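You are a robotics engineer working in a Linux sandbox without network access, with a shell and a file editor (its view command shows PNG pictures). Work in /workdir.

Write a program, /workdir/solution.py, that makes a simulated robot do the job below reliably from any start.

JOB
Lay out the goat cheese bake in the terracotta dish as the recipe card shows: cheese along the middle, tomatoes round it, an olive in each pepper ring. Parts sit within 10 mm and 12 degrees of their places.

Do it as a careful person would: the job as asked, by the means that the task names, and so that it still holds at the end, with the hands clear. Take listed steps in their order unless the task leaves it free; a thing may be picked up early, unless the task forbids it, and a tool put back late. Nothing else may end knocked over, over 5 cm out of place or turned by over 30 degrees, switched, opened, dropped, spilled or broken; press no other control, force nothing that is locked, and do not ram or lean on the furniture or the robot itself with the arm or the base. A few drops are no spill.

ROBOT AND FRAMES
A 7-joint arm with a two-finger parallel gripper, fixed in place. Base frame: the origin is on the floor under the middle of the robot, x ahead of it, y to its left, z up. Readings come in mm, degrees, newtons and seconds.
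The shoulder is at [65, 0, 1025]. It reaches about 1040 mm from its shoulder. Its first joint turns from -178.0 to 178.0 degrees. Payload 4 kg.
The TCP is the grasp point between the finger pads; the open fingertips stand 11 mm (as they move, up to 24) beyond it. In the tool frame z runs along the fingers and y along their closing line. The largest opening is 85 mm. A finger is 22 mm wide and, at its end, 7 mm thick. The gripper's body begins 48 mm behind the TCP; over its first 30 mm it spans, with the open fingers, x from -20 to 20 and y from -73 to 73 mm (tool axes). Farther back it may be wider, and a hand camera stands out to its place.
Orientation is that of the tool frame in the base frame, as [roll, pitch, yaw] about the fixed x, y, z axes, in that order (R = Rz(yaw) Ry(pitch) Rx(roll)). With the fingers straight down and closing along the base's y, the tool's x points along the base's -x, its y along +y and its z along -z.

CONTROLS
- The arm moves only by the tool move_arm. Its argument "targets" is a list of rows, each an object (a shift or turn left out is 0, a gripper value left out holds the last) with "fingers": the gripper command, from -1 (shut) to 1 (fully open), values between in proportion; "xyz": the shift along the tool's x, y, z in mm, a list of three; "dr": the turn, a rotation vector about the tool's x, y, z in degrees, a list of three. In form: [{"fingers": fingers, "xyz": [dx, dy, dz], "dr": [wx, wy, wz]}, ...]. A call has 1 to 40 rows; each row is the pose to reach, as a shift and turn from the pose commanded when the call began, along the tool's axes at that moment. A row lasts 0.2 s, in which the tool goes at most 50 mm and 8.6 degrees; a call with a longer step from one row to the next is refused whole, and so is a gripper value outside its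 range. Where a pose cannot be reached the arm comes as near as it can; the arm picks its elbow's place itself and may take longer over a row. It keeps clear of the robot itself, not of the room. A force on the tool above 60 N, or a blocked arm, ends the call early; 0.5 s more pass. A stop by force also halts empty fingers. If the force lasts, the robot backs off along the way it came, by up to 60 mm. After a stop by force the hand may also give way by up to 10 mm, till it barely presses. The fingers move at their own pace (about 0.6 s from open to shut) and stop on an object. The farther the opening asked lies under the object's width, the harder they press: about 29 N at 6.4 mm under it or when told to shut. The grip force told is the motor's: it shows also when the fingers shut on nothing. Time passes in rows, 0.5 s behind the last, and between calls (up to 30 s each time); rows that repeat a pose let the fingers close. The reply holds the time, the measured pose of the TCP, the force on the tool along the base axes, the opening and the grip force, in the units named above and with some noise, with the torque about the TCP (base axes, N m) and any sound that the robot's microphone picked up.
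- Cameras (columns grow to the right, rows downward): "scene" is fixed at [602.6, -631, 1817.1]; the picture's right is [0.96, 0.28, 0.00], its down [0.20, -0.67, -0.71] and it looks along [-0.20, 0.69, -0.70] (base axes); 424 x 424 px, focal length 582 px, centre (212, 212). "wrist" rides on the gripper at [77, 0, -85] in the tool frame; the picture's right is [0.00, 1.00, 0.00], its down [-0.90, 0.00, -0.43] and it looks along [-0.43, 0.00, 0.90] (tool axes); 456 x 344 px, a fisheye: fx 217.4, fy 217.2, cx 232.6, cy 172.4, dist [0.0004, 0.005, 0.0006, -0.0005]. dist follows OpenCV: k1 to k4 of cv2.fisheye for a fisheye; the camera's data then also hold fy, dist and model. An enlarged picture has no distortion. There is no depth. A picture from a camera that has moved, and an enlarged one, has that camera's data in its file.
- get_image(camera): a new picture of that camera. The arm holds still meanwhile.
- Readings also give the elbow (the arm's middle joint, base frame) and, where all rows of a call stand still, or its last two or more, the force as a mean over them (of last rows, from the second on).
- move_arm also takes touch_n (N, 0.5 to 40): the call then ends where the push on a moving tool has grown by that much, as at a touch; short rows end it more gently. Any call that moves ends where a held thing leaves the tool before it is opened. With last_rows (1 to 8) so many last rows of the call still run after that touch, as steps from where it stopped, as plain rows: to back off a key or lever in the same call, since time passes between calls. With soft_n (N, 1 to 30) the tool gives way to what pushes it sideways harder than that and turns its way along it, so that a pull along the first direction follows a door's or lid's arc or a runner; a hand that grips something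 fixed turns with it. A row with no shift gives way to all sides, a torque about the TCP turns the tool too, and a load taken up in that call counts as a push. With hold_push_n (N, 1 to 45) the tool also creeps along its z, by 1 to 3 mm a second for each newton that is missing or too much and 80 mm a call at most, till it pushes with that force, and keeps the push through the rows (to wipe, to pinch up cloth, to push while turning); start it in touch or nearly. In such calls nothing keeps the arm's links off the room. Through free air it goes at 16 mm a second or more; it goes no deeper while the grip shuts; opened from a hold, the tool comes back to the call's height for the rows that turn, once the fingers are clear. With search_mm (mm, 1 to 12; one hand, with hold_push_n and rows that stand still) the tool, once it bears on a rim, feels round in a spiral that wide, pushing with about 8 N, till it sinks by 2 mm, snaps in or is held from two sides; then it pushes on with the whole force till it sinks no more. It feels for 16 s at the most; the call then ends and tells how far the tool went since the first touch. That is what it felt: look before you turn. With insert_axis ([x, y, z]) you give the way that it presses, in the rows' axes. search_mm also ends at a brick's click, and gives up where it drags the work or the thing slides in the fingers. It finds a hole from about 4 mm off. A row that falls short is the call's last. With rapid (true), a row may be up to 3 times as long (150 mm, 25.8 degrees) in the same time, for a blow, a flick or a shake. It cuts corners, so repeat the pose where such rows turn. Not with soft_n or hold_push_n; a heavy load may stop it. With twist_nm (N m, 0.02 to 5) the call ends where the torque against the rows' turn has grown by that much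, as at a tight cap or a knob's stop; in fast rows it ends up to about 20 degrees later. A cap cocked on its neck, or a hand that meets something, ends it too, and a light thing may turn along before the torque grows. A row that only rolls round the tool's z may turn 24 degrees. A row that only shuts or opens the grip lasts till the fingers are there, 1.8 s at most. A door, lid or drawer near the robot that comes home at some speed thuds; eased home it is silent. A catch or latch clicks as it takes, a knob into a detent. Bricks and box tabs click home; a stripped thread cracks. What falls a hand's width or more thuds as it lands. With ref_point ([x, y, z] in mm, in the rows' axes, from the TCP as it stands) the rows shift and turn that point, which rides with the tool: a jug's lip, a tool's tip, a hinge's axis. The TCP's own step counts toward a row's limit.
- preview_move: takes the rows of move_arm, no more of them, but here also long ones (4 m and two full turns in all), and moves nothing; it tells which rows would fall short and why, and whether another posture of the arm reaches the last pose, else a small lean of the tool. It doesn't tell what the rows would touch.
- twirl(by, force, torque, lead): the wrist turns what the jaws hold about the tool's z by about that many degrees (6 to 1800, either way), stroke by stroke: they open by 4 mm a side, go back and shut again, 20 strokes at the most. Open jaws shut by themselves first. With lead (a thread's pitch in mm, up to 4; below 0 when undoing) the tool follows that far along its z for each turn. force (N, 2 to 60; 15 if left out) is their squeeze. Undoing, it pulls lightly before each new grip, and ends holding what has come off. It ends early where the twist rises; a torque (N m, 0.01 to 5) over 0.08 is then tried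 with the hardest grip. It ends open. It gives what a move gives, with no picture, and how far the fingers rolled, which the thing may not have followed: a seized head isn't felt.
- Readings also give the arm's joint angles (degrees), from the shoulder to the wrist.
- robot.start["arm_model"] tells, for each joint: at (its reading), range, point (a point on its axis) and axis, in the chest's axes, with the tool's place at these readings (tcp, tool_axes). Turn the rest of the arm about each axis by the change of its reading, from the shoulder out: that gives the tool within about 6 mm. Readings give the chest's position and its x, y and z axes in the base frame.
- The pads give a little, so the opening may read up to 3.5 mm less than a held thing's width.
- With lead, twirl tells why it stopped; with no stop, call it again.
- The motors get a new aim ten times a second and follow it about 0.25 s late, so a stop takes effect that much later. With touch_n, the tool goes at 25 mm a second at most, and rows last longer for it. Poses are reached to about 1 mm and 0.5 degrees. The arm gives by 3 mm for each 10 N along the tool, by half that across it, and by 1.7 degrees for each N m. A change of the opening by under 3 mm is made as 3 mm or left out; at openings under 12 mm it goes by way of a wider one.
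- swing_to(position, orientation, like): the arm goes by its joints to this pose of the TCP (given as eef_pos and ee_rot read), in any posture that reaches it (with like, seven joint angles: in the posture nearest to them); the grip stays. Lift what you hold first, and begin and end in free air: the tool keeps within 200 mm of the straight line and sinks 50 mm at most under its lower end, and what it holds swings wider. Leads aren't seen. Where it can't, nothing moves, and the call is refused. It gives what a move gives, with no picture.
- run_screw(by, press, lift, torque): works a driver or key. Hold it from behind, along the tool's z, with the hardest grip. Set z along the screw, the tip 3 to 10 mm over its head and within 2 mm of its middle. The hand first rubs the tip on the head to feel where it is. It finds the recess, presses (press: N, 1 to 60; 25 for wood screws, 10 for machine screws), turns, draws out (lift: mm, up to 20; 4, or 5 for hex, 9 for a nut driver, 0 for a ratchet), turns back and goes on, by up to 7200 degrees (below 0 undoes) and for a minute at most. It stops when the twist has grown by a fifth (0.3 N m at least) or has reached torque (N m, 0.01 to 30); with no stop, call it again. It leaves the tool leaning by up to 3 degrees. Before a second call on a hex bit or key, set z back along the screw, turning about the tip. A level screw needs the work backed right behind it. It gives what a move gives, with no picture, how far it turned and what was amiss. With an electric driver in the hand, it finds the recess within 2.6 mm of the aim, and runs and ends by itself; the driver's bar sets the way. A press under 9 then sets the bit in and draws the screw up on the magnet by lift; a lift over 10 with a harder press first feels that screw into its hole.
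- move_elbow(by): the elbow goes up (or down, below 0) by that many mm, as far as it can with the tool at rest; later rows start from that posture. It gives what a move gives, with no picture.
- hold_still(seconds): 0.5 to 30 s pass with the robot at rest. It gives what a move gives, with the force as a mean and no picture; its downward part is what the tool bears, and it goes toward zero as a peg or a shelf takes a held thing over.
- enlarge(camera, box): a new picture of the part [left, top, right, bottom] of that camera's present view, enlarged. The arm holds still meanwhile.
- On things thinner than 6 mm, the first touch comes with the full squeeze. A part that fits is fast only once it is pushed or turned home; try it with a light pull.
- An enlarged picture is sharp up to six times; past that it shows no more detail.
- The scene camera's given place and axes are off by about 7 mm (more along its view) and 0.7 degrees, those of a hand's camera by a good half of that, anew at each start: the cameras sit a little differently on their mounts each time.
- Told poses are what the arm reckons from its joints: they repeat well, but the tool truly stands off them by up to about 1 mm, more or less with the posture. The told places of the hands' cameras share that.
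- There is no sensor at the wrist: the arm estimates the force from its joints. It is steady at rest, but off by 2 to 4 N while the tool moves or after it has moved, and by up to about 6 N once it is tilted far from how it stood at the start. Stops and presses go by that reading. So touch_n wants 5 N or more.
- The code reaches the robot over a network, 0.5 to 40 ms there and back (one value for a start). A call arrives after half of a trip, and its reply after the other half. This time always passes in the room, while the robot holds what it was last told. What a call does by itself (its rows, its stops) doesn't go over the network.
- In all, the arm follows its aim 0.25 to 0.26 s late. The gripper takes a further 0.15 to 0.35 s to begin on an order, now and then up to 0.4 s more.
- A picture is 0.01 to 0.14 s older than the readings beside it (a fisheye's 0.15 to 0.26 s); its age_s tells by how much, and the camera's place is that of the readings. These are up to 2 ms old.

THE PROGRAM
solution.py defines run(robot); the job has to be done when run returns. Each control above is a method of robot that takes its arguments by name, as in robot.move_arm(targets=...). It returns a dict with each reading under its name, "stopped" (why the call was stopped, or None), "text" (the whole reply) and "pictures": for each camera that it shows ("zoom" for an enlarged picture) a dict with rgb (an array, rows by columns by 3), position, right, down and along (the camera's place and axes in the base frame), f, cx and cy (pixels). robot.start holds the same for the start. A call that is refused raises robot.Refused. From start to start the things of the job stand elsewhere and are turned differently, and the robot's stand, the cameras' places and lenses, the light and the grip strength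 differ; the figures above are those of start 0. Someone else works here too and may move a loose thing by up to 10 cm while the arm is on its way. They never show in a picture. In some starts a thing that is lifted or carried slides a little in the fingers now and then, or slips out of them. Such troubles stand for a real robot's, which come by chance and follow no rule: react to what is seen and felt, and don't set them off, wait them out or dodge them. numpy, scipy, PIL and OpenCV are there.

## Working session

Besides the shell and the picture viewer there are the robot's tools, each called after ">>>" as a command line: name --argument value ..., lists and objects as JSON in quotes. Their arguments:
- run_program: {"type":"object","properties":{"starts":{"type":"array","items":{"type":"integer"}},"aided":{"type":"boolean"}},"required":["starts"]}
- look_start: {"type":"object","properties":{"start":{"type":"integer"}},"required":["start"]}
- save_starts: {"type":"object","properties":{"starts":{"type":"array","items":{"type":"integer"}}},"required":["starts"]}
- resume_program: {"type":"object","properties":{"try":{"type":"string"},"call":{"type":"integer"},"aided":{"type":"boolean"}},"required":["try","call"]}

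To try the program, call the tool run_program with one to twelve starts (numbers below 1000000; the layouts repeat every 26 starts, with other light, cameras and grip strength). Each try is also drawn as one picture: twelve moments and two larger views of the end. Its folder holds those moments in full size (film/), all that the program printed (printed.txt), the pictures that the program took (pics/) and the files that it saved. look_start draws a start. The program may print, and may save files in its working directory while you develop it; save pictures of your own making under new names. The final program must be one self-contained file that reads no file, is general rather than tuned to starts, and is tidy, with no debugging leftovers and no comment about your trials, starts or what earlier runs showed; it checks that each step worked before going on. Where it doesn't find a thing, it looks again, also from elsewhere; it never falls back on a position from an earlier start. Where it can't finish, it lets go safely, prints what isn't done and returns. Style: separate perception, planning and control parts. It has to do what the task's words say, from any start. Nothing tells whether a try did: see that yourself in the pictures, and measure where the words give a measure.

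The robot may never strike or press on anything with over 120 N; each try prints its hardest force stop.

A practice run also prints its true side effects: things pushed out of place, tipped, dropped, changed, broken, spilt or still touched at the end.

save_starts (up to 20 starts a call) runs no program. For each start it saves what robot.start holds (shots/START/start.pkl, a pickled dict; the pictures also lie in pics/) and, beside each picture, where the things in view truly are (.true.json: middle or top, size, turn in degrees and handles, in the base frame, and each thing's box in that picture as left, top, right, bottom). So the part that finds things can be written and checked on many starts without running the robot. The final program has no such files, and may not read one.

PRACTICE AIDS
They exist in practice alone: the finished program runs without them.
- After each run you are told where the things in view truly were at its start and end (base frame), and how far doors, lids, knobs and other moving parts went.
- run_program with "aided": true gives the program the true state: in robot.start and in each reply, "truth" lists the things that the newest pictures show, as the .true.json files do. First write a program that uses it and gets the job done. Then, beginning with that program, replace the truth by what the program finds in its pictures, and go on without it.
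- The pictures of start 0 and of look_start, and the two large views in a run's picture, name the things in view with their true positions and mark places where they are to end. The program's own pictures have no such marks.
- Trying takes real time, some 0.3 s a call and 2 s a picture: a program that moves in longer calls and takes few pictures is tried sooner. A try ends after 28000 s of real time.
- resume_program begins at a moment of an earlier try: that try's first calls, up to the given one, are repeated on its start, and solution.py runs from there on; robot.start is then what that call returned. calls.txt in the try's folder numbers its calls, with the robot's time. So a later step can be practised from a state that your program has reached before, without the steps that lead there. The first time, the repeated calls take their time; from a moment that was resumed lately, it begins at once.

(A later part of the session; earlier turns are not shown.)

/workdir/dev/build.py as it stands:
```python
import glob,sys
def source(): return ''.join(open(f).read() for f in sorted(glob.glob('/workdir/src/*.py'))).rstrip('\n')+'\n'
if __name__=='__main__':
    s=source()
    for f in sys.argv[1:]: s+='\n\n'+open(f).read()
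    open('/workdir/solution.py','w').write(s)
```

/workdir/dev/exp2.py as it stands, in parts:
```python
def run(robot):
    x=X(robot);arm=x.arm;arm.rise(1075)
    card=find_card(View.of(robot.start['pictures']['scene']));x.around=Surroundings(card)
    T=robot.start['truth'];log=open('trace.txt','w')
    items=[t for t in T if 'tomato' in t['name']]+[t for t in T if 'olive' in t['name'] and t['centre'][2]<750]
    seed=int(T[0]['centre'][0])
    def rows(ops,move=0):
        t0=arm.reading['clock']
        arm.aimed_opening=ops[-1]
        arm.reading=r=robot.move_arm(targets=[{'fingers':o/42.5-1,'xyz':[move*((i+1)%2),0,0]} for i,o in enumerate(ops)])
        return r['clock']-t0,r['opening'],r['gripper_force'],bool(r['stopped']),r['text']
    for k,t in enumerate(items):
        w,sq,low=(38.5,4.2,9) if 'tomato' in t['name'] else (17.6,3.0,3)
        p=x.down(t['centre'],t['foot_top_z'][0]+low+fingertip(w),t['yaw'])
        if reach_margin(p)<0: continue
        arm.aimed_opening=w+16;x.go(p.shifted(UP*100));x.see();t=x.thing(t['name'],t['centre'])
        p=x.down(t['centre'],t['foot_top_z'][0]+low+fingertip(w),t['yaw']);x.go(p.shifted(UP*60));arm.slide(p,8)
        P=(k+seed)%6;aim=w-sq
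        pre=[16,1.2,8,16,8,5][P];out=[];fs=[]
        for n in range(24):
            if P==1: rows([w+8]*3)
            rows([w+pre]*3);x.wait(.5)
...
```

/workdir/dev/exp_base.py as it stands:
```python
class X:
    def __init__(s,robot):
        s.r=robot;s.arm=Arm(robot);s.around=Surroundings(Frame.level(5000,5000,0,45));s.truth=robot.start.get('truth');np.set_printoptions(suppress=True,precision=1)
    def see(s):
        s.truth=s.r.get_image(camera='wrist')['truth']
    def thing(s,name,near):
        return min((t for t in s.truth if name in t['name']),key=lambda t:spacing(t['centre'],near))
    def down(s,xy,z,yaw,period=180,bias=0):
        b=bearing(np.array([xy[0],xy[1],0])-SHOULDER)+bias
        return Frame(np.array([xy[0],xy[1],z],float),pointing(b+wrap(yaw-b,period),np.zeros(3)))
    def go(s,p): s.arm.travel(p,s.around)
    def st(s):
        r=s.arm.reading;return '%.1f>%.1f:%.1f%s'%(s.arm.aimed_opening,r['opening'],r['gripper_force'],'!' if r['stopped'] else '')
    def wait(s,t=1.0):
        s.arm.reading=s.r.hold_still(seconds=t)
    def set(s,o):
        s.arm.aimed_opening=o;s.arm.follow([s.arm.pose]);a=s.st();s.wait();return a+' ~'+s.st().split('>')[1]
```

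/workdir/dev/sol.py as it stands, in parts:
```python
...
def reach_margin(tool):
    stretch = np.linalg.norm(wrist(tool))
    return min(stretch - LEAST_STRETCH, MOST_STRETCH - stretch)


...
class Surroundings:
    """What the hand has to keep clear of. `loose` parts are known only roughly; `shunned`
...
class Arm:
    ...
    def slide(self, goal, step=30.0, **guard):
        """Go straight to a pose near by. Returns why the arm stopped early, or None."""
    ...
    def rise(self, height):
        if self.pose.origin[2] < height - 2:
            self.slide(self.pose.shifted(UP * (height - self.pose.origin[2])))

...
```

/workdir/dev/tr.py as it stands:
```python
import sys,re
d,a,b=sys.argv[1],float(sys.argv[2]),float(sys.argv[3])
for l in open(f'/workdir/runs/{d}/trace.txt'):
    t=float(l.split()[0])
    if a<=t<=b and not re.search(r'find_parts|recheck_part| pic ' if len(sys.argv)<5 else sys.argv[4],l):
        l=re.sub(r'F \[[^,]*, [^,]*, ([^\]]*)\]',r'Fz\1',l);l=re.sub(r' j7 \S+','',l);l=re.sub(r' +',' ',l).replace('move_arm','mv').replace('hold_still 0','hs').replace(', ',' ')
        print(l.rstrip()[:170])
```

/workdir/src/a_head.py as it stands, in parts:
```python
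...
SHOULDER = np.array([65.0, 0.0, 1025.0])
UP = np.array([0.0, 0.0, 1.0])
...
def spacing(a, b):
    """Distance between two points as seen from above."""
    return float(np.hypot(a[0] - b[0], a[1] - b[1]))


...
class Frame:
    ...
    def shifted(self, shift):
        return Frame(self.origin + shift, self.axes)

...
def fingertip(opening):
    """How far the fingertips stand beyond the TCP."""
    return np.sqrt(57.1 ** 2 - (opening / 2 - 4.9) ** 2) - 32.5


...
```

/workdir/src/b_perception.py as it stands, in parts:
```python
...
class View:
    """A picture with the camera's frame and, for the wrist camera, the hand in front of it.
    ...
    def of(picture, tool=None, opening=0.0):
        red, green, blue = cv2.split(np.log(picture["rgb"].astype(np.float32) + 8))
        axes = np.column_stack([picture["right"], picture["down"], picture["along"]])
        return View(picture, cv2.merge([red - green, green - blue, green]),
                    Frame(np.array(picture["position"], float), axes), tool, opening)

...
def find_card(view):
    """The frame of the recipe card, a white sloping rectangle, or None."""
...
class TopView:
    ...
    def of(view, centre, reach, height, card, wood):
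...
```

```bash
cd /workdir && cut -c1-330 runs/014_start15/trace.txt; echo; grep -h 'tomato 3\|tomato 2' runs/014_start0/trace.txt | cut -c12-100 | head -60; grep -h 'olive' runs/014_start0/trace.txt | cut -c12-100 | tail -24
```

```text
plum tomato 0 P 2 0:1.1s 36.9:6.4~36.9:6.6~36.9:6.6 
plum tomato 0 P 2 1:1.4s 36.5:8.1~36.5:9.0~36.5:8.3 
plum tomato 0 P 2 2:0.9s 36.5:9.3~35.1:4.4~35.1:5.0 
plum tomato 0 P 2 3:1.3s 35.1:5.1~35.1:4.8~35.1:5.6 
plum tomato 0 P 2 4:1.1s 35.1:4.8~35.1:5.5~35.1:5.3 
plum tomato 0 P 2 5:1.8s 38.4:0.1!~34.4:0.1~34.4:0.1 clock: 46.6 eef_pos: [93.3, 616.7, 776.3] ee_rot: [179.8, -0.4, 37.8] contact_force: [-0.1, 0.7, 0.0] mean force: [0.08, 0.75, -0.01] moment: [-0.04, -0.18, -0.08] opening: 38.4 gripper_force: 0.1 joint angles: [94.6, 57.2, 16.5, 66.2, -15.8, 58.5, -39.4] elbow: [37.1, 354.0, 
plum tomato 1 P 3 0:3.4s 37.6:0.1!~34.8:1.0~34.8:0.5 clock: 62.6 eef_pos: [146.5, 543.9, 776.4] ee_rot: [-179.7, -0.3, 45.0] contact_force: [-1.3, 2.0, -1.2] mean force: [-1.2, 1.76, -1.01] moment: [-0.22, -0.31, -0.21] opening: 37.6 gripper_force: 0.1 joint angles: [88.5, 49.5, 13.5, 84.1, -14.0, 47.7, -25.2] elbow: [74.0, 321.
plum tomato 2 P 4 0:2.4s 34.0:0.0!~34.4:0.2~34.4:0.8 clock: 78.6 eef_pos: [163.3, 666.1, 775.5] ee_rot: [-179.8, 0.4, 42.1] contact_force: [-1.3, 0.4, -0.8] moment: [-0.04, -0.43, -0.27] opening: 34.0 gripper_force: 0.0 joint angles: [85.8, 65.5, 14.6, 46.5, -14.6, 69.6, -32.3] elbow: [94.1, 381.9, 1197.7] joints allow a turn ab
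plum tomato 3 P 5 0:1.3s 36.9:6.6~36.9:7.0~36.9:7.4 
plum tomato 3 P 5 1:1.5s 36.9:6.4~36.9:7.0~36.9:6.8 
plum tomato 3 P 5 2:2.2s 36.5:8.6~36.5:8.2~36.5:8.2 
plum tomato 3 P 5 3:2.4s 36.5:6.9~36.5:7.4~36.5:7.0 
plum tomato 3 P 5 4:1.7s 36.5:8.3~36.5:8.2~36.5:8.5 
plum tomato 3 P 5 5:2.4s 36.9:0.1!~34.0:1.0~34.0:0.7 clock: 125.5 eef_pos: [216.2, 593.0, 776.0] ee_rot: [179.9, 0.0, 28.9] contact_force: [0.0, 0.8, 1.1] mean force: [0.1, 0.71, 1.17] moment: [-0.18, -0.19, 0.02] opening: 36.9 gripper_force: 0.1 joint angles: [82.8, 56.8, 16.3, 67.3, -16.0, 58.0, -36.2] elbow: [110.0, 349.9, 12
plum tomato 5 P 1 0:2.2s 36.9:6.8~36.9:7.1~36.9:6.4 
plum tomato 5 P 1 1:1.7s 36.5:8.4~36.5:7.7~36.5:8.6 
plum tomato 5 P 1 2:2.3s 34.4:0.1!~34.4:0.3~34.4:0.1 clock: 158.4 eef_pos: [284.7, 642.2, 776.4] ee_rot: [-179.8, 0.0, 44.1] contact_force: [0.4, 1.2, -0.6] mean force: [0.23, 1.33, -0.56] moment: [-0.2, -0.22, -0.06] opening: 34.4 gripper_force: 0.1 joint angles: [74.4, 66.2, 12.0, 44.5, -11.8, 70.1, -21.3] elbow: [168.9, 370.2
black olive 6 P 2 0:0.9s 14.4:0.0~14.4:0.0~14.4:0.0 

 2 P 4 0:1.7s 46.8:17.8~46.8:17.9~46.4:17.9 
 2 P 4 1:1.7s 36.4:4.4~36.4:4.4~36.4:3.9 
 2 P 4 2:2.7s 34.8:0.6~35.5:1.9~35.5:1.6 
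 2 P 4 3:1.7s 35.5:2.1~35.5:2.1~35.5:2.4 
 2 P 4 4:1.7s 35.5:2.8~35.5:3.0~35.5:2.3 
 2 P 4 5:1.7s 35.5:2.6~35.5:2.8~35.5:2.7 
 2 P 4 6:1.8s 35.5:3.0~35.5:2.8~35.5:2.1 
 2 P 4 7:1.7s 35.2:2.5~35.2:2.6~35.2:3.7 
 2 P 4 8:1.7s 35.5:2.7~35.5:3.2~35.5:2.3 
 2 P 4 9:1.7s 35.5:2.9~35.5:3.3~35.5:3.0 
 2 P 4 10:1.7s 35.5:3.0~35.5:3.1~35.5:2.4 
 2 P 4 11:1.7s 35.5:2.9~35.5:2.9~35.5:3.1 
 2 P 4 12:1.7s 35.5:3.0~35.5:2.6~35.5:3.5 
 2 P 4 13:1.7s 35.5:2.6~35.5:3.0~35.5:2.5 
 2 P 4 14:1.7s 35.5:3.0~35.5:2.7~35.5:2.4 
 2 P 4 15:1.7s 35.5:3.4~35.5:2.2~35.5:3.1 
 2 P 4 16:1.7s 35.5:3.1~35.5:2.7~35.5:3.2 
 2 P 4 17:1.7s 35.5:3.3~35.5:2.9~35.5:3.2 
 2 P 4 18:1.7s 35.5:2.9~35.5:3.1~35.5:3.2 
 2 P 4 19:1.7s 35.5:3.3~35.5:2.8~35.5:3.0 
 2 P 4 20:1.7s 35.5:2.7~35.5:3.2~35.5:2.9 
 2 P 4 21:1.7s 35.5:3.1~35.5:2.9~35.5:2.8 
 2 P 4 22:1.7s 35.5:2.5~35.5:2.9~35.5:2.8 
 2 P 4 23:1.7s 35.5:2.7~35.5:2.4~35.5:2.8 
 3 P 5 0:1.5s 36.8:7.1~36.8:6.9~36.8:6.8 
 3 P 5 1:1.3s 36.8:6.7~36.8:7.3~36.8:6.4 
 3 P 5 2:1.5s 36.8:6.8~36.8:6.8~36.8:6.8 
 3 P 5 3:1.5s 36.8:6.5~36.8:6.0~36.8:6.2 
 3 P 5 4:1.5s 36.8:6.4~36.8:7.3~36.8:7.5 
 3 P 5 5:2.2s 36.8:6.5~36.8:6.3~36.8:6.7 
 3 P 5 6:1.5s 36.8:7.3~36.8:6.7~36.8:6.8 
 3 P 5 7:1.3s 36.8:6.1~36.8:5.6~36.8:6.5 
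 3 P 5 8:1.5s 36.8:7.3~36.8:7.5~36.8:7.6 
 3 P 5 9:2.2s 36.8:6.0~36.8:6.1~36.8:6.4 
 3 P 5 10:1.5s 36.8:7.2~36.8:7.3~36.8:7.0 
 3 P 5 11:1.4s 36.8:5.8~36.8:6.0~36.8:6.1 
 3 P 5 12:1.5s 36.8:6.9~36.8:6.7~36.8:7.7 
 3 P 5 13:1.5s 36.8:7.1~36.8:7.7~36.8:7.2 
 3 P 5 14:1.5s 36.8:6.2~36.8:6.0~36.8:6.4 
 3 P 5 15:1.5s 36.8:6.5~36.8:5.9~36.8:6.0 
 3 P 5 16:1.5s 36.8:6.9~36.8:7.6~36.8:7.2 
 3 P 5 17:2.0s 36.8:6.5~36.8:6.1~36.8:6.3 
 3 P 5 18:1.6s 36.8:7.2~36.8:6.9~36.8:7.1 
 3 P 5 19:1.3s 36.8:6.6~36.8:6.1~36.8:5.9 
 3 P 5 20:1.5s 36.8:7.2~36.8:7.0~36.8:7.1 
 3 P 5 21:1.5s 36.8:5.8~36.8:6.0~36.8:6.0 
 3 P 5 22:1.3s 36.8:6.7~36.8:7.3~36.8:7.0 
 3 P 5 23:1.5s 36.8:6.6~36.8:6.6~36.8:5.7 
 7 P 3 21:1.9s 17.2:6.1~17.2:6.3~17.2:6.3 
 7 P 3 22:1.9s 17.2:6.7~17.2:6.1~17.2:6.2 
 7 P 3 23:1.9s 17.2:6.3~17.2:6.3~17.2:6.1 
 8 P 4 0:1.7s 16.3:5.0~16.3:4.3~16.3:5.0 
 8 P 4 1:1.7s 16.3:4.7~16.3:4.4~16.3:4.6 
 8 P 4 2:1.7s 16.3:3.5~16.3:3.8~16.3:3.3 
 8 P 4 3:1.7s 15.1:2.9~15.1:2.9~15.1:2.9 
 8 P 4 4:1.7s 15.1:2.4~15.1:2.8~15.1:2.2 
 8 P 4 5:1.7s 15.6:3.0~15.6:3.4~15.6:2.8 
 8 P 4 6:1.7s 15.6:3.7~15.6:3.7~15.6:2.8 
 8 P 4 7:1.7s 15.6:2.9~15.6:2.9~15.6:3.5 
 8 P 4 8:1.8s 15.6:2.7~15.6:2.3~15.6:3.0 
 8 P 4 9:1.7s 16.3:4.1~16.3:4.1~16.3:4.0 
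 8 P 4 10:1.5s 14.8:0.9~14.8:1.4~14.8:1.4 
 8 P 4 11:1.9s 15.6:3.8~15.6:4.1~15.6:3.5 
 8 P 4 12:1.5s 15.1:2.7~15.1:3.3~15.1:3.5 
 8 P 4 13:1.7s 16.1:4.3~16.1:5.1~16.1:4.3 
 8 P 4 14:1.5s 15.6:2.5~15.6:2.4~15.6:2.4 
 8 P 4 15:1.7s 16.1:3.4~16.1:3.3~16.1:3.2 
 8 P 4 16:1.7s 16.1:3.4~16.1:3.6~16.1:2.9 
 8 P 4 17:1.5s 15.6:2.3~15.6:1.7~15.6:2.2 
 8 P 4 18:1.8s 13.9:4.0~13.9:3.8~13.9:3.7 
 8 P 4 19:1.9s 13.9:2.1~13.9:2.9~13.9:2.0 
 8 P 4 20:1.7s 14.4:0.3~14.4:0.3~14.4:0.2 
```

```bash
cd /workdir && cat > dev/exp3.py <<'E'
def run(robot):
    x=X(robot);arm=x.arm;arm.rise(1075)
    card=find_card(View.of(robot.start['pictures']['scene']));x.around=Surroundings(card)
    T=robot.start['truth'];log=open('trace.txt','w')
    t=min((t for t in T if 'cheese' in t['name'] and t['tilt']<2),key=lambda t:abs(spacing(t['centre'],SHOULDER)-450))
    def rows(ops,move=0):
        t0=arm.reading['clock']
        arm.aimed_opening=ops[-1]
        arm.reading=r=robot.move_arm(targets=[{'fingers':o/42.5-1,'xyz':[0,0,-move*((len(ops)-1-i)%2)]} for i,o in enumerate(ops)])
        return round(r['clock']-t0-.2*len(ops)-.3,1),r['opening'],r['gripper_force'],bool(r['stopped']),r['stopped']
    w=48;aim=w-2.8
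    def at(t): return x.down(t['centre'],t['foot_top_z'][0]+5+fingertip(w),t['yaw'],15)
    arm.aimed_opening=w+16;x.go(at(t).shifted(UP*100));x.see();t=x.thing(t['name'],t['centre'])
    p=at(t);x.go(p.shifted(UP*60))
    print('free',[rows([w+(16 if n%2 else 4)])[0] for n in range(30)])
    arm.slide(p,8)
    for Q in range(5):
        out=[]
        for n in range(20):
            if Q==2: rows([w+8])
            if Q!=4 or n==0: rows([[w+16,80,w+.3,w+16,w+1][Q]]*2);x.wait(.5)
            if Q==3: r=rows(list(np.linspace(w+16,aim,20))+[aim]*10,.3)
            elif Q==4: rows([w+6]*2);x.wait(.5);r=rows([w+30]+[aim]*11,.3)
            else: r=rows([aim]*12)
            x.wait(1);a=arm.reading
            print(Q,n,r,a['opening'],a['gripper_force'],file=log,flush=True)
            out.append('%.1f%s/%.0f'%(r[0],'!'*r[3],a['gripper_force']))
        print('Q',Q,' '.join(out))
    rows([w+16]*2)
    for n in range(3):
        t0=arm.reading['clock'];arm.reading=r=robot.twirl(by=-6,force=5,lead=-.2)
        print(round(r['clock']-t0,1),r['opening'],r['gripper_force'],r['text'][-260:].replace('\n',' '))
        rows([w+16]*2);arm.slide(p,8)
E
python3 dev/build.py dev/exp_base.py dev/exp3.py
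```

```text
(no output)
```

>>> run_program --starts '[15]' --aided true

```text
start 15: the program ran to its end; ended at 869 s after 469 calls; force stops 0; side effects: none; picture: runs/015_start15/film.png
truly, at the start (base frame, mm): terracotta dish middle [410.0, 368.0, 762.0], turned -40.0 degrees; plum tomato middle [94.0, 617.0, 760.0], turned 38.0 degrees; plum tomato middle [146.0, 544.0, 760.0], turned 45.0 degrees; plum tomato middle [164.0, 666.0, 760.0], turned 42.0 degrees; plum tomato middle [216.0, 593.0, 760.0], turned 29.0 degrees; plum tomato middle [233.0, 715.0, 760.0], turned 30.0 degrees; plum tomato middle [285.0, 642.0, 760.0], turned 44.0 degrees; goat cheese round middle [359.0, 145.0, 750.0], turned -34.0 degrees; pepper ring middle [655.0, 194.0, 757.0], turned 106.0 degrees; black olive middle [620.0, 150.0, 760.0], turned -101.0 degrees; goat cheese round middle [533.0, 94.0, 762.0], turned -153.0 degrees; pepper ring middle [263.0, 211.0, 745.0], turned 123.0 degrees; black olive middle [430.0, 91.0, 748.0], turned 116.0 degrees; goat cheese round middle [740.0, 184.0, 750.0], turned 14.0 degrees; pepper ring middle [666.0, -60.0, 757.0], turned -160.0 degrees; black olive middle [795.0, 2.0, 749.0], turned 47.0 degrees
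truly, at the end (base frame, mm): terracotta dish middle [410.0, 368.0, 762.0], turned -40.0 degrees; plum tomato middle [94.0, 617.0, 760.0], turned 38.0 degrees; plum tomato middle [146.0, 544.0, 760.0], turned 45.0 degrees; plum tomato middle [164.0, 666.0, 760.0], turned 42.0 degrees; plum tomato middle [216.0, 593.0, 760.0], turned 29.0 degrees; plum tomato middle [233.0, 715.0, 760.0], turned 30.0 degrees; plum tomato middle [285.0, 642.0, 760.0], turned 44.0 degrees; goat cheese round middle [359.0, 145.0, 750.0], turned -34.0 degrees; pepper ring middle [655.0, 194.0, 757.0], turned 106.0 degrees; black olive middle [620.0, 150.0, 760.0], turned -101.0 degrees; goat cheese round middle [537.0, 20.0, 762.0], turned -152.0 degrees; pepper ring middle [263.0, 211.0, 745.0], turned 123.0 degrees; black olive middle [430.0, 91.0, 748.0], turned 116.0 degrees; goat cheese round middle [740.0, 184.0, 750.0], turned 14.0 degrees; pepper ring middle [666.0, -60.0, 757.0], turned -160.0 degrees; black olive middle [795.0, 2.0, 749.0], turned 47.0 degrees
free [0.6, 0.6, 0.6, 0.6, 0.6, 0.6, 0.4, 0.6, 0.6, 0.6, 0.6, 0.6, 0.6, 0.6, 0.6, 0.6, 0.6, 0.6, 0.6, 0.6, 0.6, 0.6, 0.6, 0.6, 0.6, 0.6, 1.0, 0.7, 0.6, 0.4]
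Q 0 0.6/0 0.6/0 0.6/0 0.6/0 0.6/0 0.6/0 0.6/0 0.6/0 0.6/0 0.6/0 0.6/0 0.6/0 0.6/0 0.6/0 0.6/0 0.6/0 0.6/0 0.8/0 0.6/0 0.6/0
Q 1 0.8/0 0.6/0 0.8/0 0.8/0 0.6/0 0.8/0 0.6/0 0.8/0 0.8/0 0.8/0 0.6/0 0.6/0 0.8/0 0.6/0 0.6/0 0.6/0 0.6/0 0.8/0 0.6/0 0.6/0
Q 2 0.2/0 0.2/0 0.2/0 0.2/0 0.2/0 0.2/0 0.2/0 0.2/0 0.2/0 0.2/0 0.2/0 0.2/0 0.3/0 0.2/0 0.2/0 0.2/0 0.2/0 0.2/0 0.2/0 0.2/0
Q 3 0.2/0 0.2/0 0.2/0 0.2/0 0.4/0 0.4/0 0.2/0 0.2/0 0.2/0 0.2/0 0.2/0 0.2/0 0.2/0 0.1/0 0.3/0 0.4/0 0.4/0 0.4/0 0.4/0 0.2/0
Q 4 1.4/0 1.2/0 1.4/0 1.4/0 0.9/0 1.2/0 1.2/0 1.2/0 1.0/0 1.0/0 1.0/0 1.2/0 1.2/0 1.4/0 1.2/0 1.0/0 1.0/0 1.2/0 1.0/0 1.0/0
2.6 0.0 29.2 int angles: [21.5, 43.3, 16.1, 99.2, -17.3, 39.8, 15.6] elbow: [332.1, 101.0, 1330.1] chest position: [0.0, 0.1, 1024.8] chest axes: [[1.0, 0.0, 0.0], [0.0, 1.0, 0.0], [0.0, 0.0, 1.0]] fingers rolled: 0.0 strokes: 0 stopped: the jaws are shut, and hold nothing
2.6 0.0 29.1 oint angles: [21.4, 43.3, 16.1, 99.2, -17.3, 39.8, 15.7] elbow: [332.0, 99.9, 1329.9] chest position: [0.0, 0.1, 1024.8] chest axes: [[1.0, 0.0, 0.0], [0.0, 1.0, 0.0], [0.0, 0.0, 1.0]] fingers rolled: 0.0 strokes: 0 stopped: the jaws are shut, and hold nothing
2.6 0.0 30.4 int angles: [21.3, 43.4, 16.0, 98.7, -17.0, 40.5, 15.9] elbow: [333.0, 100.0, 1329.3] chest position: [0.0, 0.1, 1024.8] chest axes: [[1.0, 0.0, 0.0], [0.0, 1.0, 0.0], [0.0, 0.0, 1.0]] fingers rolled: 0.0 strokes: 0 stopped: the jaws are shut, and hold nothing
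```

```bash
cd /workdir && python3 - <<'E'
s=open('dev/exp3.py').read()
s=s.replace("""    print('free',[rows([w+(16 if n%2 else 4)])[0] for n in range(30)])
""","""    for _ in range(2):
        x.wait(2);x.see();t=x.thing(t['name'],t['centre']);p=at(t);x.go(p.shifted(UP*60))
""")
open('dev/exp3.py','w').write(s)
E
python3 dev/build.py dev/exp_base.py dev/exp3.py
```

```text
(no output)
```

>>> run_program --starts '[15]' --aided true

```text
start 15: the program ran to its end; ended at 856 s after 445 calls; force stops 0; side effects: none; picture: runs/016_start15/film.png
truly, at the start (base frame, mm): terracotta dish middle [410.0, 368.0, 762.0], turned -40.0 degrees; plum tomato middle [94.0, 617.0, 760.0], turned 38.0 degrees; plum tomato middle [146.0, 544.0, 760.0], turned 45.0 degrees; plum tomato middle [164.0, 666.0, 760.0], turned 42.0 degrees; plum tomato middle [216.0, 593.0, 760.0], turned 29.0 degrees; plum tomato middle [233.0, 715.0, 760.0], turned 30.0 degrees; plum tomato middle [285.0, 642.0, 760.0], turned 44.0 degrees; goat cheese round middle [359.0, 145.0, 750.0], turned -34.0 degrees; pepper ring middle [655.0, 194.0, 757.0], turned 106.0 degrees; black olive middle [620.0, 150.0, 760.0], turned -101.0 degrees; goat cheese round middle [533.0, 94.0, 762.0], turned -153.0 degrees; pepper ring middle [263.0, 211.0, 745.0], turned 123.0 degrees; black olive middle [430.0, 91.0, 748.0], turned 116.0 degrees; goat cheese round middle [740.0, 184.0, 750.0], turned 14.0 degrees; pepper ring middle [666.0, -60.0, 757.0], turned -160.0 degrees; black olive middle [795.0, 2.0, 749.0], turned 47.0 degrees
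truly, at the end (base frame, mm): terracotta dish middle [410.0, 368.0, 762.0], turned -40.0 degrees; plum tomato middle [94.0, 617.0, 760.0], turned 38.0 degrees; plum tomato middle [146.0, 544.0, 760.0], turned 45.0 degrees; plum tomato middle [164.0, 666.0, 760.0], turned 42.0 degrees; plum tomato middle [216.0, 593.0, 760.0], turned 29.0 degrees; plum tomato middle [233.0, 715.0, 760.0], turned 30.0 degrees; plum tomato middle [285.0, 642.0, 760.0], turned 44.0 degrees; goat cheese round middle [359.0, 145.0, 750.0], turned -34.0 degrees; pepper ring middle [655.0, 194.0, 757.0], turned 106.0 degrees; black olive middle [620.0, 150.0, 760.0], turned -101.0 degrees; goat cheese round middle [533.0, 94.0, 762.0], turned -135.0 degrees; pepper ring middle [263.0, 211.0, 745.0], turned 123.0 degrees; black olive middle [430.0, 91.0, 748.0], turned 116.0 degrees; goat cheese round middle [740.0, 184.0, 750.0], turned 14.0 degrees; pepper ring middle [666.0, -60.0, 757.0], turned -160.0 degrees; black olive middle [795.0, 2.0, 749.0], turned 47.0 degrees
Q 0 0.6/7 0.6/7 0.6/8 0.7/7 0.7/8 0.6/7 0.6/8 0.6/8 0.6/8 0.6/7 0.8/8 0.6/7 0.6/8 1.0/8 0.6/7 0.5/8 0.6/7 0.6/8 0.6/7 0.6/8
Q 1 0.6/8 0.6/7 0.6/7 0.6/8 0.6/7 0.8/8 0.8/7 0.7/8 0.6/7 0.8/7 0.8/8 0.8/6 0.6/8 0.6/8 0.8/8 0.8/8 0.6/7 0.8/8 0.8/7 0.6/7
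Q 2 0.2/8 0.2/7 0.2/8 0.2/7 0.2/7 0.2/8 0.2/8 0.2/8 0.2/7 0.2/8 0.2/7 0.2/7 0.2/7 0.2/7 0.2/7 0.2/8 0.1/7 0.2/7 0.2/7 0.2/7
Q 3 0.6/9 0.2/8 0.4/9 0.6/10 0.4/9 0.4/11 0.4/9 0.4/7 0.2/9 0.8/8 0.4/10 0.7/6 0.2/9 0.4/8 0.3/9 0.6/8 0.8/10 0.4/9 0.4/9 0.6/11
Q 4 1.2/9 1.3/9 1.6/9 1.0/8 1.0/6 1.2/9 1.2/9 1.0/7 1.4/7 1.1/8 1.0/7 1.2/7 1.0/7 1.4/7 1.6/7 1.2/8 1.2/7 1.2/8 1.4/8 1.0/7
4.8 69.5 0.0 , -0.13] opening: 69.5 gripper_force: 0.0 joint angles: [21.4, 43.3, 16.4, 99.1, -18.0, 40.2, 22.4] elbow: [331.8, 101.0, 1329.9] chest position: [0.0, 0.1, 1024.8] chest axes: [[1.0, 0.0, 0.0], [0.0, 1.0, 0.0], [0.0, 0.0, 1.0]] fingers rolled: -6.0 strokes: 1
5.1 69.5 0.0 , -0.09] opening: 69.5 gripper_force: 0.0 joint angles: [21.8, 43.4, 16.5, 99.1, -17.5, 40.0, 22.0] elbow: [332.2, 102.9, 1328.9] chest position: [0.0, 0.1, 1024.8] chest axes: [[1.0, 0.0, 0.0], [0.0, 1.0, 0.0], [0.0, 0.0, 1.0]] fingers rolled: -6.0 strokes: 1
4.8 68.4 0.0 , -0.11] opening: 68.4 gripper_force: 0.0 joint angles: [21.7, 43.3, 16.4, 99.1, -17.4, 40.1, 21.7] elbow: [331.9, 102.1, 1330.1] chest position: [0.0, 0.1, 1024.8] chest axes: [[1.0, 0.0, 0.0], [0.0, 1.0, 0.0], [0.0, 0.0, 1.0]] fingers rolled: -6.0 strokes: 1
```

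```bash
cd /workdir && cat > dev/exp4.py <<'E'
def run(robot):
    import time
    x=X(robot);arm=x.arm
    for name,kw in (('preview_move',dict(targets=[{}])),('get_image',dict(camera='wrist')),('move_elbow',dict(by=0)),('move_elbow',dict(by=1)),('hold_still',dict(seconds=.5)),('move_arm',dict(targets=[{}])),('swing_to',dict(position=robot.start['eef_pos'],orientation=robot.start['ee_rot'])),('move_arm',dict(targets=[{'xyz':[1,0,0]}],rapid=True)),('move_arm',dict(targets=[{'xyz':[1,0,0]}],touch_n=5))):
        try:
            r=getattr(robot,name)(**kw);print(name,r.get('clock'),[k for k in r if k in('opening','gripper_force')],repr(r['text'][:90]))
        except robot.Refused as e: print(name,'refused',e)
E
python3 dev/build.py dev/exp_base.py dev/exp4.py; python3 -c "
from PIL import Image
import glob
print(glob.glob('/workdir/runs/014_start15/film/*'))
"
```

```text
['/workdir/runs/014_start15/film/05_75s.png', '/workdir/runs/014_start15/film/10_159s.png', '/workdir/runs/014_start15/film/03_48s.png', '/workdir/runs/014_start15/film/04_65s.png', '/workdir/runs/014_start15/film/06_91s.png', '/workdir/runs/014_start15/film/08_122s.png', '/workdir/runs/014_start15/film/11_181s.png', '/workdir/runs/014_start15/film/00_0s.png', '/workdir/runs/014_start15/film/01_20s.png', '/workdir/runs/014_start15/film/09_143s.png', '/workdir/runs/014_start15/film/07_103s.png', '/workdir/runs/014_start15/film/02_31s.png']
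```

>>> run_program --starts '[15]'

```text
start 15: the program ran to its end; ended at 6 s after 9 calls; force stops 0; side effects: none; picture: runs/017_start15/film.png
truly, at the start (base frame, mm): terracotta dish middle [410.0, 368.0, 762.0], turned -40.0 degrees; plum tomato middle [94.0, 617.0, 760.0], turned 38.0 degrees; plum tomato middle [146.0, 544.0, 760.0], turned 45.0 degrees; plum tomato middle [164.0, 666.0, 760.0], turned 42.0 degrees; plum tomato middle [216.0, 593.0, 760.0], turned 29.0 degrees; plum tomato middle [233.0, 715.0, 760.0], turned 30.0 degrees; plum tomato middle [285.0, 642.0, 760.0], turned 44.0 degrees; goat cheese round middle [359.0, 145.0, 750.0], turned -34.0 degrees; pepper ring middle [655.0, 194.0, 757.0], turned 106.0 degrees; black olive middle [620.0, 150.0, 760.0], turned -101.0 degrees; goat cheese round middle [533.0, 94.0, 762.0], turned -153.0 degrees; pepper ring middle [263.0, 211.0, 745.0], turned 123.0 degrees; black olive middle [430.0, 91.0, 748.0], turned 116.0 degrees; goat cheese round middle [740.0, 184.0, 750.0], turned 14.0 degrees; pepper ring middle [666.0, -60.0, 757.0], turned -160.0 degrees; black olive middle [795.0, 2.0, 749.0], turned 47.0 degrees
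truly, at the end (base frame, mm): terracotta dish middle [410.0, 368.0, 762.0], turned -40.0 degrees; plum tomato middle [94.0, 617.0, 760.0], turned 38.0 degrees; plum tomato middle [146.0, 544.0, 760.0], turned 45.0 degrees; plum tomato middle [164.0, 666.0, 760.0], turned 42.0 degrees; plum tomato middle [216.0, 593.0, 760.0], turned 29.0 degrees; plum tomato middle [233.0, 715.0, 760.0], turned 30.0 degrees; plum tomato middle [285.0, 642.0, 760.0], turned 44.0 degrees; goat cheese round middle [359.0, 145.0, 750.0], turned -34.0 degrees; pepper ring middle [655.0, 194.0, 757.0], turned 106.0 degrees; black olive middle [620.0, 150.0, 760.0], turned -101.0 degrees; goat cheese round middle [533.0, 94.0, 762.0], turned -153.0 degrees; pepper ring middle [263.0, 211.0, 745.0], turned 123.0 degrees; black olive middle [430.0, 91.0, 748.0], turned 116.0 degrees; goat cheese round middle [740.0, 184.0, 750.0], turned 14.0 degrees; pepper ring middle [666.0, -60.0, 757.0], turned -160.0 degrees; black olive middle [795.0, 2.0, 749.0], turned 47.0 degrees
preview_move None [] 'every row is in reach'
get_image None [] 'taken'
move_elbow 1.3 ['opening', 'gripper_force'] 'clock: 1.3\neef_pos: [121.4, 421.4, 1033.7]\nee_rot: [180.0, 0.0, 179.9]\ncontact_force: [0.0'
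move_elbow 2.1 ['opening', 'gripper_force'] 'clock: 2.1\neef_pos: [121.4, 421.4, 1033.7]\nee_rot: [180.0, 0.0, 179.9]\ncontact_force: [0.0'
hold_still 3.1 ['opening', 'gripper_force'] 'clock: 3.1\neef_pos: [121.4, 421.4, 1033.7]\nee_rot: [180.0, 0.0, 179.9]\ncontact_force: [0.0'
move_arm 3.8 ['opening', 'gripper_force'] 'clock: 3.8\neef_pos: [121.4, 421.4, 1033.7]\nee_rot: [180.0, 0.0, 179.9]\ncontact_force: [0.0'
swing_to 4.5 ['opening', 'gripper_force'] 'clock: 4.5\neef_pos: [121.4, 421.4, 1033.7]\nee_rot: [180.0, 0.0, 179.9]\ncontact_force: [0.1'
move_arm 5.2 ['opening', 'gripper_force'] 'clock: 5.2\neef_pos: [120.3, 421.3, 1033.5]\nee_rot: [180.0, 0.0, 179.9]\ncontact_force: [0.3'
move_arm 6.0 ['opening', 'gripper_force'] 'clock: 6.0\neef_pos: [119.1, 421.2, 1033.3]\nee_rot: [180.0, 0.0, 179.9]\ncontact_force: [1.0'
```

```bash
cd /workdir && awk '{print $1, $4, $5, $(NF-1), $NF}' runs/016_start15/trace.txt | tr -d ',' | awk '{a[$1]=a[$1]" "$4":"$5} END{for(k in a) print k, a[k]}'; python3 dev/tr.py 013_start15 60 130 | grep -B6 -A8 '#68 '; grep -h -E 'tomato' runs/014_start7/trace.txt | awk '{a[$3" "$5]=a[$3" "$5]" "$6" "$7} END{for(k in a) print k, a[k]}' | sed -E 's/~[0-9.]+:[0-9.]+~/~/g; s/ [0-9]+:([0-9.]+s)/ \1/g' | cut -c1-700
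```

```text
0  47.7:7.0 47.7:7.4 47.7:7.6 47.7:7.0 47.7:7.7 47.7:7.3 47.7:7.5 47.7:7.6 47.7:7.8 47.7:7.2 47.7:7.8 47.7:7.3 47.7:7.7 47.7:7.5 47.7:7.1 47.7:7.7 47.7:6.9 47.7:8.2 47.7:7.3 47.7:7.8
1  47.7:7.5 47.7:7.4 47.7:7.4 47.7:8.1 47.7:7.2 47.7:7.7 47.7:7.1 47.7:7.6 47.7:7.3 47.7:7.2 47.7:7.5 47.7:6.5 47.7:7.9 47.7:7.5 47.7:7.7 47.7:7.6 47.7:7.4 47.7:7.8 47.7:7.1 47.7:7.1
2  47.7:7.9 47.7:7.2 47.7:7.5 47.7:7.3 47.7:7.4 47.7:7.8 47.7:7.7 47.7:7.5 47.7:7.3 47.7:7.5 47.7:7.3 47.7:7.3 47.7:7.1 47.7:6.9 47.7:7.4 47.7:7.7 47.7:7.4 47.7:7.2 47.7:7.0 47.7:6.7
3  47.7:8.8 47.7:8.2 47.7:8.8 47.7:10.4 47.7:9.2 47.7:10.6 47.7:9.4 47.7:6.8 47.7:8.8 47.7:8.2 47.7:10.3 47.7:6.2 47.7:9.0 47.7:8.5 47.7:9.3 47.7:8.4 47.7:9.5 47.7:8.6 47.7:8.6 47.7:11.0
4  47.7:9.0 47.7:9.0 47.7:9.3 47.7:7.5 47.7:6.4 47.7:9.2 47.7:9.4 47.7:7.2 47.7:7.3 47.7:7.6 47.7:7.1 47.7:6.6 47.7:7.3 47.7:7.3 47.7:6.9 47.7:7.7 47.7:7.4 47.7:7.5 47.7:7.9 47.7:7.2
 95.0 plan_transfer w 48.0 open 64.0 cost 0.0/0.1 pick tilt 0 tw 4 put tilt 0 tw -42 room 32.4 7.3 nb 2
 97.1 #62 mv 7 [358.1 145.4 828.4] Fz-1.3 op 64.4/64.0 g 0.1
 98.2 #63 mv 3 [359.1 144.4 821.8] Fz-0.8 op 64.4/64.0 g 0.0
 101.5 #65 mv 14 T [359.2 144.8 765.8] Fz1.0 op 64.4/64.0 g 0.2
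 103.0 #66 mv 3 [359.2 144.9 765.8] Fz1.0 op 49.2/49.2 g 0.0
 104.0 #67 hs [359.2 144.9 765.8] Fz1.1 op 49.2/49.2 g 0.0
 105.9 #68 mv 3 [359.2 144.8 766.1] Fz1.1 op 46.7/45.7 g 34.6 HELD [-0.1 -0.2 16.1] yaw -64 tilt 0
 106.9 #69 hs [359.3 144.9 766.1] Fz1.1 op 47.1/45.7 g 3.9 HELD [-0.3 -0.2 16.1] yaw -64 tilt 0
 108.4 #70 mv 5 [359.2 144.8 773.3] Fz-2.0 op 47.1/45.7 g 4.4 HELD [-1. -0.7 16.3] yaw -64 tilt 0
 109.9 #71 mv 5 [358.3 145.1 830.2] Fz-2.7 op 47.1/45.7 g 4.3 HELD [-0.4 -0.1 16.2] yaw -64 tilt 0
 112.8 #72 mv 12 [411.3 368.3 828.5] Fz-2.1 op 47.1/45.7 g 3.9 HELD [-1.2 0.2 15.5] yaw -64 tilt 1
 112.8 measure_dish [410.8 367.4] -40.3 | err [ 0.8 -0.6] -0.3 sup 0.68
 116.4 #75 mv 15 T [411.0 368.1 778.1] Fz0.2 op 47.1/45.7 g 4.7 HELD [-1. -0. 16.1] yaw -45 tilt 0
 117.9 #76 mv 3 [411.0 368.1 778.1] Fz0.6 op 56.0/56.1 g 0.1
 118.9 #77 hs [411.0 368.1 778.1] Fz0.6 op 56.0/56.1 g 0.2
3 4  1.7s 36.8:8.5~36.8:8.7 1.7s 36.8:8.6~36.8:8.1 1.7s 36.8:7.6~36.8:7.5 1.5s 36.8:7.8~36.8:7.0 1.5s 36.8:7.9~36.8:7.8 1.7s 36.8:7.3~36.8:7.1 1.7s 36.3:9.8~36.3:9.5 1.7s 36.8:6.3~36.8:6.4 1.7s 36.8:6.9~36.8:6.8 1.7s 36.8:7.4~36.8:7.8 1.7s 36.8:7.1~36.8:7.5 1.7s 36.8:7.7~36.8:7.6 1.8s 36.3:9.9~36.3:9.7 1.7s 36.8:6.2~36.8:5.8 1.7s 36.8:6.5~36.8:7.1 1.7s 36.3:7.6~36.3:7.1 1.5s 36.3:7.9~36.3:7.7 1.7s 36.3:8.4~36.3:8.2 1.5s 36.8:7.8~36.8:7.6 1.7s 36.8:8.0~36.8:7.7 1.5s 36.8:7.7~36.8:7.6 1.7s 36.3:8.4~36.3:9.2 1.7s 36.8:6.0~36.8:5.8 1.7s 36.8:6.7~36.8:6.8
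1 2  1.1s 36.8:5.9~36.8:5.4 1.1s 36.8:7.3~36.8:6.8 1.1s 36.3:8.7~36.3:8.0 1.1s 36.3:8.3~36.8:7.6 1.3s 36.3:8.7~36.3:8.9 1.1s 36.8:5.7~36.8:6.0 1.1s 36.8:6.6~36.8:6.6 1.1s 36.8:7.5~36.8:7.7 1.1s 36.3:9.3~36.3:9.2 1.1s 36.8:5.7~36.8:5.9 1.1s 36.8:6.9~36.8:6.9 0.9s 36.8:7.7~36.8:7.9 1.0s 36.8:7.6~36.8:7.2 1.3s 36.8:7.3~36.8:7.9 1.1s 36.8:7.6~36.8:8.4 1.1s 36.8:7.3~36.8:7.7 1.3s 36.3:9.5~36.3:9.7 1.1s 36.8:6.2~36.8:5.4 1.1s 36.8:6.4~36.8:6.4 0.9s 36.8:7.4~36.8:7.5 1.1s 36.3:8.5~36.3:8.8 1.1s 36.3:8.8~36.8:9.0 1.1s 36.3:8.9~36.8:8.5 1.1s 36.3:8.4~36.8:8.4
5 0  1.5s 36.8:7.8~36.8:7.9 1.6s 36.8:7.6~36.8:7.3 1.5s 36.8:7.7~36.8:7.3 1.5s 36.3:8.5~36.3:8.1 1.5s 36.8:5.9~36.8:5.9 1.5s 36.8:7.0~36.8:7.2 1.5s 36.8:7.8~36.8:7.6 1.5s 36.8:7.6~36.8:7.5 1.5s 36.8:7.5~36.8:8.3 1.5s 36.8:8.0~36.8:8.4 1.7s 36.8:9.0~36.3:8.9 1.7s 36.8:5.9~36.8:6.3 1.5s 36.8:6.9~36.8:6.8 1.5s 36.8:7.1~36.8:7.6 1.9s 36.8:7.9~36.8:7.4 1.5s 36.3:8.2~36.3:8.6 1.5s 37.3:6.5~37.3:6.1 1.7s 36.8:6.8~36.8:6.6 1.6s 36.8:7.3~36.8:7.6 1.8s 36.3:8.9~36.3:8.6 1.5s 36.8:5.7~36.8:5.9 1.5s 36.8:7.4~36.8:7.4 1.5s 36.8:7.5~36.8:7.1 1.5s 36.8:7.5~36.8:8.3
2 3  1.9s 34.7:0.0~34.7:0.0
0 1  1.3s 36.8:7.1~36.8:7.2 1.5s 36.8:7.6~36.8:8.1 1.5s 36.8:8.0~36.8:7.3 1.5s 36.8:7.4~36.8:7.5 1.5s 36.8:7.9~36.8:8.0 1.5s 36.8:7.6~36.8:7.7 2.2s 36.8:8.8~36.8:9.0 1.7s 36.8:7.8~36.8:7.5 1.5s 36.8:8.2~36.8:8.4 1.2s 36.8:8.4~36.8:8.4 1.5s 36.8:7.4~36.8:7.5 1.7s 36.3:9.6~36.3:9.1 1.3s 36.8:6.8~36.8:6.2 1.5s 36.8:6.9~36.8:7.6 1.3s 36.8:7.9~36.8:8.2 1.7s 36.3:9.3~36.3:9.1 1.5s 36.8:6.1~36.8:5.8 1.5s 36.8:7.2~36.8:7.1 1.3s 36.8:9.4~36.8:9.2 1.5s 36.8:6.0~36.8:5.8 1.5s 36.8:7.8~36.8:6.6 1.5s 36.8:8.3~36.8:7.4 1.5s 36.8:7.8~36.8:8.1 1.4s 36.3:9.1~36.3:9.3
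```

```bash
cd /workdir && cat > dev/exp5.py <<'E'
def run(robot):
    x=X(robot);arm=x.arm;arm.rise(1075)
    card=find_card(View.of(robot.start['pictures']['scene']));x.around=Surroundings(card)
    T=robot.start['truth'];log=open('trace.txt','w')
    items=[t for t in T if 'tomato' in t['name']]
    def rows(ops,move=0):
        t0=arm.reading['clock']
        arm.aimed_opening=ops[-1]
        arm.reading=r=robot.move_arm(targets=[{'fingers':o/42.5-1,'xyz':[0,0,move]} for i,o in enumerate(ops)])
        return '%.1fs %.1f:%.1f%s'%(r['clock']-t0,r['opening'],r['gripper_force'],'!'*bool(r['stopped']))
    for k,t in enumerate(items):
        w,low=38.5,9
        def at(t): return x.down(t['centre'],t['foot_top_z'][0]+low+fingertip(w),t['yaw'])
        if reach_margin(at(t))<0: continue
        arm.aimed_opening=w+16;x.go(at(t).shifted(UP*100))
        for _ in range(2):
            x.see();t=x.thing(t['name'],t['centre']);p=at(t);x.go(p.shifted(UP*60))
        arm.slide(p,8)
        sq,pre,mv=[(2.5,16,0),(3.3,16,0),(4.2,16,0),(4.2,16,2),(3.3,16,2),(4.2,30,0)][k];aim=w-sq;fs=[]
        for n in range(20):
            rows([w+pre]*2,-mv);x.wait(.5)
            s=[rows([aim],mv)]+[rows([aim]) for _ in range(4)]
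            print(k,sq,pre,mv,n,' | '.join(s),file=log,flush=True)
            fs.append(arm.reading['gripper_force'])
            if fs[-1]<1.0: break
        print(k,sq,pre,mv,'n',len(fs),'f',fs[0],max(fs),fs[-1],s if len(fs)<20 else '')
        rows([w+16]*3);arm.slide(p.shifted(UP*100),20)
E
python3 dev/build.py dev/exp_base.py dev/exp5.py
```

```text
(no output)
```

>>> run_program --starts '[15]' --aided true

```text
start 15: the program ran to its end; ended at 179 s after 169 calls; force stops 0; side effects: bake tomato broken; bake tomato broken; bake tomato broken; bake tomato broken; bake tomato broken; picture: runs/018_start15/film.png
truly, at the start (base frame, mm): terracotta dish middle [410.0, 368.0, 762.0], turned -40.0 degrees; plum tomato middle [94.0, 617.0, 760.0], turned 38.0 degrees; plum tomato middle [146.0, 544.0, 760.0], turned 45.0 degrees; plum tomato middle [164.0, 666.0, 760.0], turned 42.0 degrees; plum tomato middle [216.0, 593.0, 760.0], turned 29.0 degrees; plum tomato middle [233.0, 715.0, 760.0], turned 30.0 degrees; plum tomato middle [285.0, 642.0, 760.0], turned 44.0 degrees; goat cheese round middle [359.0, 145.0, 750.0], turned -34.0 degrees; pepper ring middle [655.0, 194.0, 757.0], turned 106.0 degrees; black olive middle [620.0, 150.0, 760.0], turned -101.0 degrees; goat cheese round middle [533.0, 94.0, 762.0], turned -153.0 degrees; pepper ring middle [263.0, 211.0, 745.0], turned 123.0 degrees; black olive middle [430.0, 91.0, 748.0], turned 116.0 degrees; goat cheese round middle [740.0, 184.0, 750.0], turned 14.0 degrees; pepper ring middle [666.0, -60.0, 757.0], turned -160.0 degrees; black olive middle [795.0, 2.0, 749.0], turned 47.0 degrees
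truly, at the end (base frame, mm): terracotta dish middle [410.0, 368.0, 762.0], turned -40.0 degrees; plum tomato middle [94.0, 617.0, 760.0], turned 38.0 degrees; plum tomato middle [145.0, 544.0, 760.0], turned 45.0 degrees; plum tomato middle [164.0, 666.0, 760.0], turned 41.0 degrees; plum tomato middle [216.0, 592.0, 760.0], turned 29.0 degrees; plum tomato middle [233.0, 715.0, 760.0], turned 30.0 degrees; plum tomato middle [285.0, 641.0, 760.0], turned 44.0 degrees; goat cheese round middle [359.0, 145.0, 750.0], turned -34.0 degrees; pepper ring middle [655.0, 194.0, 757.0], turned 106.0 degrees; black olive middle [620.0, 150.0, 760.0], turned -101.0 degrees; goat cheese round middle [533.0, 94.0, 762.0], turned -153.0 degrees; pepper ring middle [263.0, 211.0, 745.0], turned 123.0 degrees; black olive middle [430.0, 91.0, 748.0], turned 116.0 degrees; goat cheese round middle [740.0, 184.0, 750.0], turned 14.0 degrees; pepper ring middle [666.0, -60.0, 757.0], turned -160.0 degrees; black olive middle [795.0, 2.0, 749.0], turned 47.0 degrees
0 2.5 16 0 n 1 f 0.1 0.1 0.1 ['1.9s 36.5:0.1!', '0.7s 36.5:0.0', '0.7s 36.5:0.0', '0.8s 36.5:0.1', '0.6s 36.5:0.1']
1 3.3 16 0 n 4 f 6.3 6.3 0.5 ['1.1s 35.9:0.7', '0.7s 35.9:0.6', '0.7s 35.9:0.7', '0.7s 35.9:0.3', '0.7s 35.9:0.5']
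2 4.2 16 0 n 5 f 6.0 9.1 0.8 ['1.9s 35.9:6.0', '0.9s 37.6:0.0!', '1.2s 35.1:0.9', '0.7s 35.1:1.5', '0.7s 35.1:0.8']
3 4.2 16 2 n 2 f 6.3 6.3 0.7 ['1.2s 35.5:13.2', '1.3s 34.0:0.1!', '0.7s 34.0:0.3', '0.7s 34.0:0.3', '0.7s 34.0:0.7']
5 4.2 30 0 n 6 f 6.1 8.3 0.4 ['1.1s 34.8:0.6', '0.7s 34.8:0.8', '0.7s 34.8:0.5', '0.7s 34.8:1.1', '0.7s 34.8:0.4']
```

```bash
cd /workdir && cat runs/018_start15/trace.txt | sed 's/0.7s //g' | head -90
```

```text
0 2.5 16 0 0 1.9s 36.5:0.1! | 36.5:0.0 | 36.5:0.0 | 0.8s 36.5:0.1 | 0.6s 36.5:0.1
1 3.3 16 0 0 1.3s 36.9:6.8 | 36.9:6.0 | 36.9:6.4 | 36.9:6.5 | 36.9:6.3
1 3.3 16 0 1 2.0s 34.8:1.5 | 0.5s 38.8:0.0! | 35.5:1.5 | 35.5:1.1 | 35.5:1.1
1 3.3 16 0 2 1.3s 35.5:0.9 | 35.5:0.6 | 35.5:1.0 | 35.5:0.5 | 35.5:1.0
1 3.3 16 0 3 1.1s 35.9:0.7 | 35.9:0.6 | 35.9:0.7 | 35.9:0.3 | 35.9:0.5
2 4.2 16 0 0 1.1s 35.9:14.1 | 1.2s 36.5:6.2 | 36.5:6.3 | 36.5:6.9 | 36.5:6.0
2 4.2 16 0 1 0.9s 36.5:9.4 | 36.5:9.3 | 36.5:8.9 | 36.5:9.4 | 36.5:9.1
2 4.2 16 0 2 1.9s 36.9:6.6 | 36.5:7.1 | 36.5:6.9 | 36.5:6.9 | 36.5:7.3
2 4.2 16 0 3 1.3s 36.5:9.4 | 36.5:9.1 | 36.5:8.7 | 36.5:9.1 | 36.5:8.9
2 4.2 16 0 4 1.9s 35.9:6.0 | 0.9s 37.6:0.0! | 1.2s 35.1:0.9 | 35.1:1.5 | 35.1:0.8
3 4.2 16 2 0 1.2s 36.5:6.8 | 36.5:7.2 | 36.5:7.2 | 36.5:6.7 | 36.5:6.3
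3 4.2 16 2 1 1.2s 35.5:13.2 | 1.3s 34.0:0.1! | 34.0:0.3 | 34.0:0.3 | 34.0:0.7
5 4.2 30 0 0 1.3s 36.9:6.6 | 36.9:6.4 | 36.9:6.2 | 36.9:6.8 | 36.9:6.1
5 4.2 30 0 1 1.2s 35.9:14.0 | 1.3s 36.5:8.9 | 1.3s 36.5:8.5 | 36.5:8.4 | 36.5:8.3
5 4.2 30 0 2 1.1s 35.9:10.7 | 1.3s 36.9:6.3 | 36.9:6.5 | 36.9:6.5 | 36.9:6.7
5 4.2 30 0 3 2.5s 34.4:2.1! | 34.4:2.0 | 34.4:1.7 | 34.4:2.2 | 34.4:1.6
5 4.2 30 0 4 1.1s 34.4:1.1 | 34.4:1.0 | 34.4:1.4 | 34.4:1.3 | 34.4:1.0
5 4.2 30 0 5 1.1s 34.8:0.6 | 34.8:0.8 | 34.8:0.5 | 34.8:1.1 | 34.8:0.4
```

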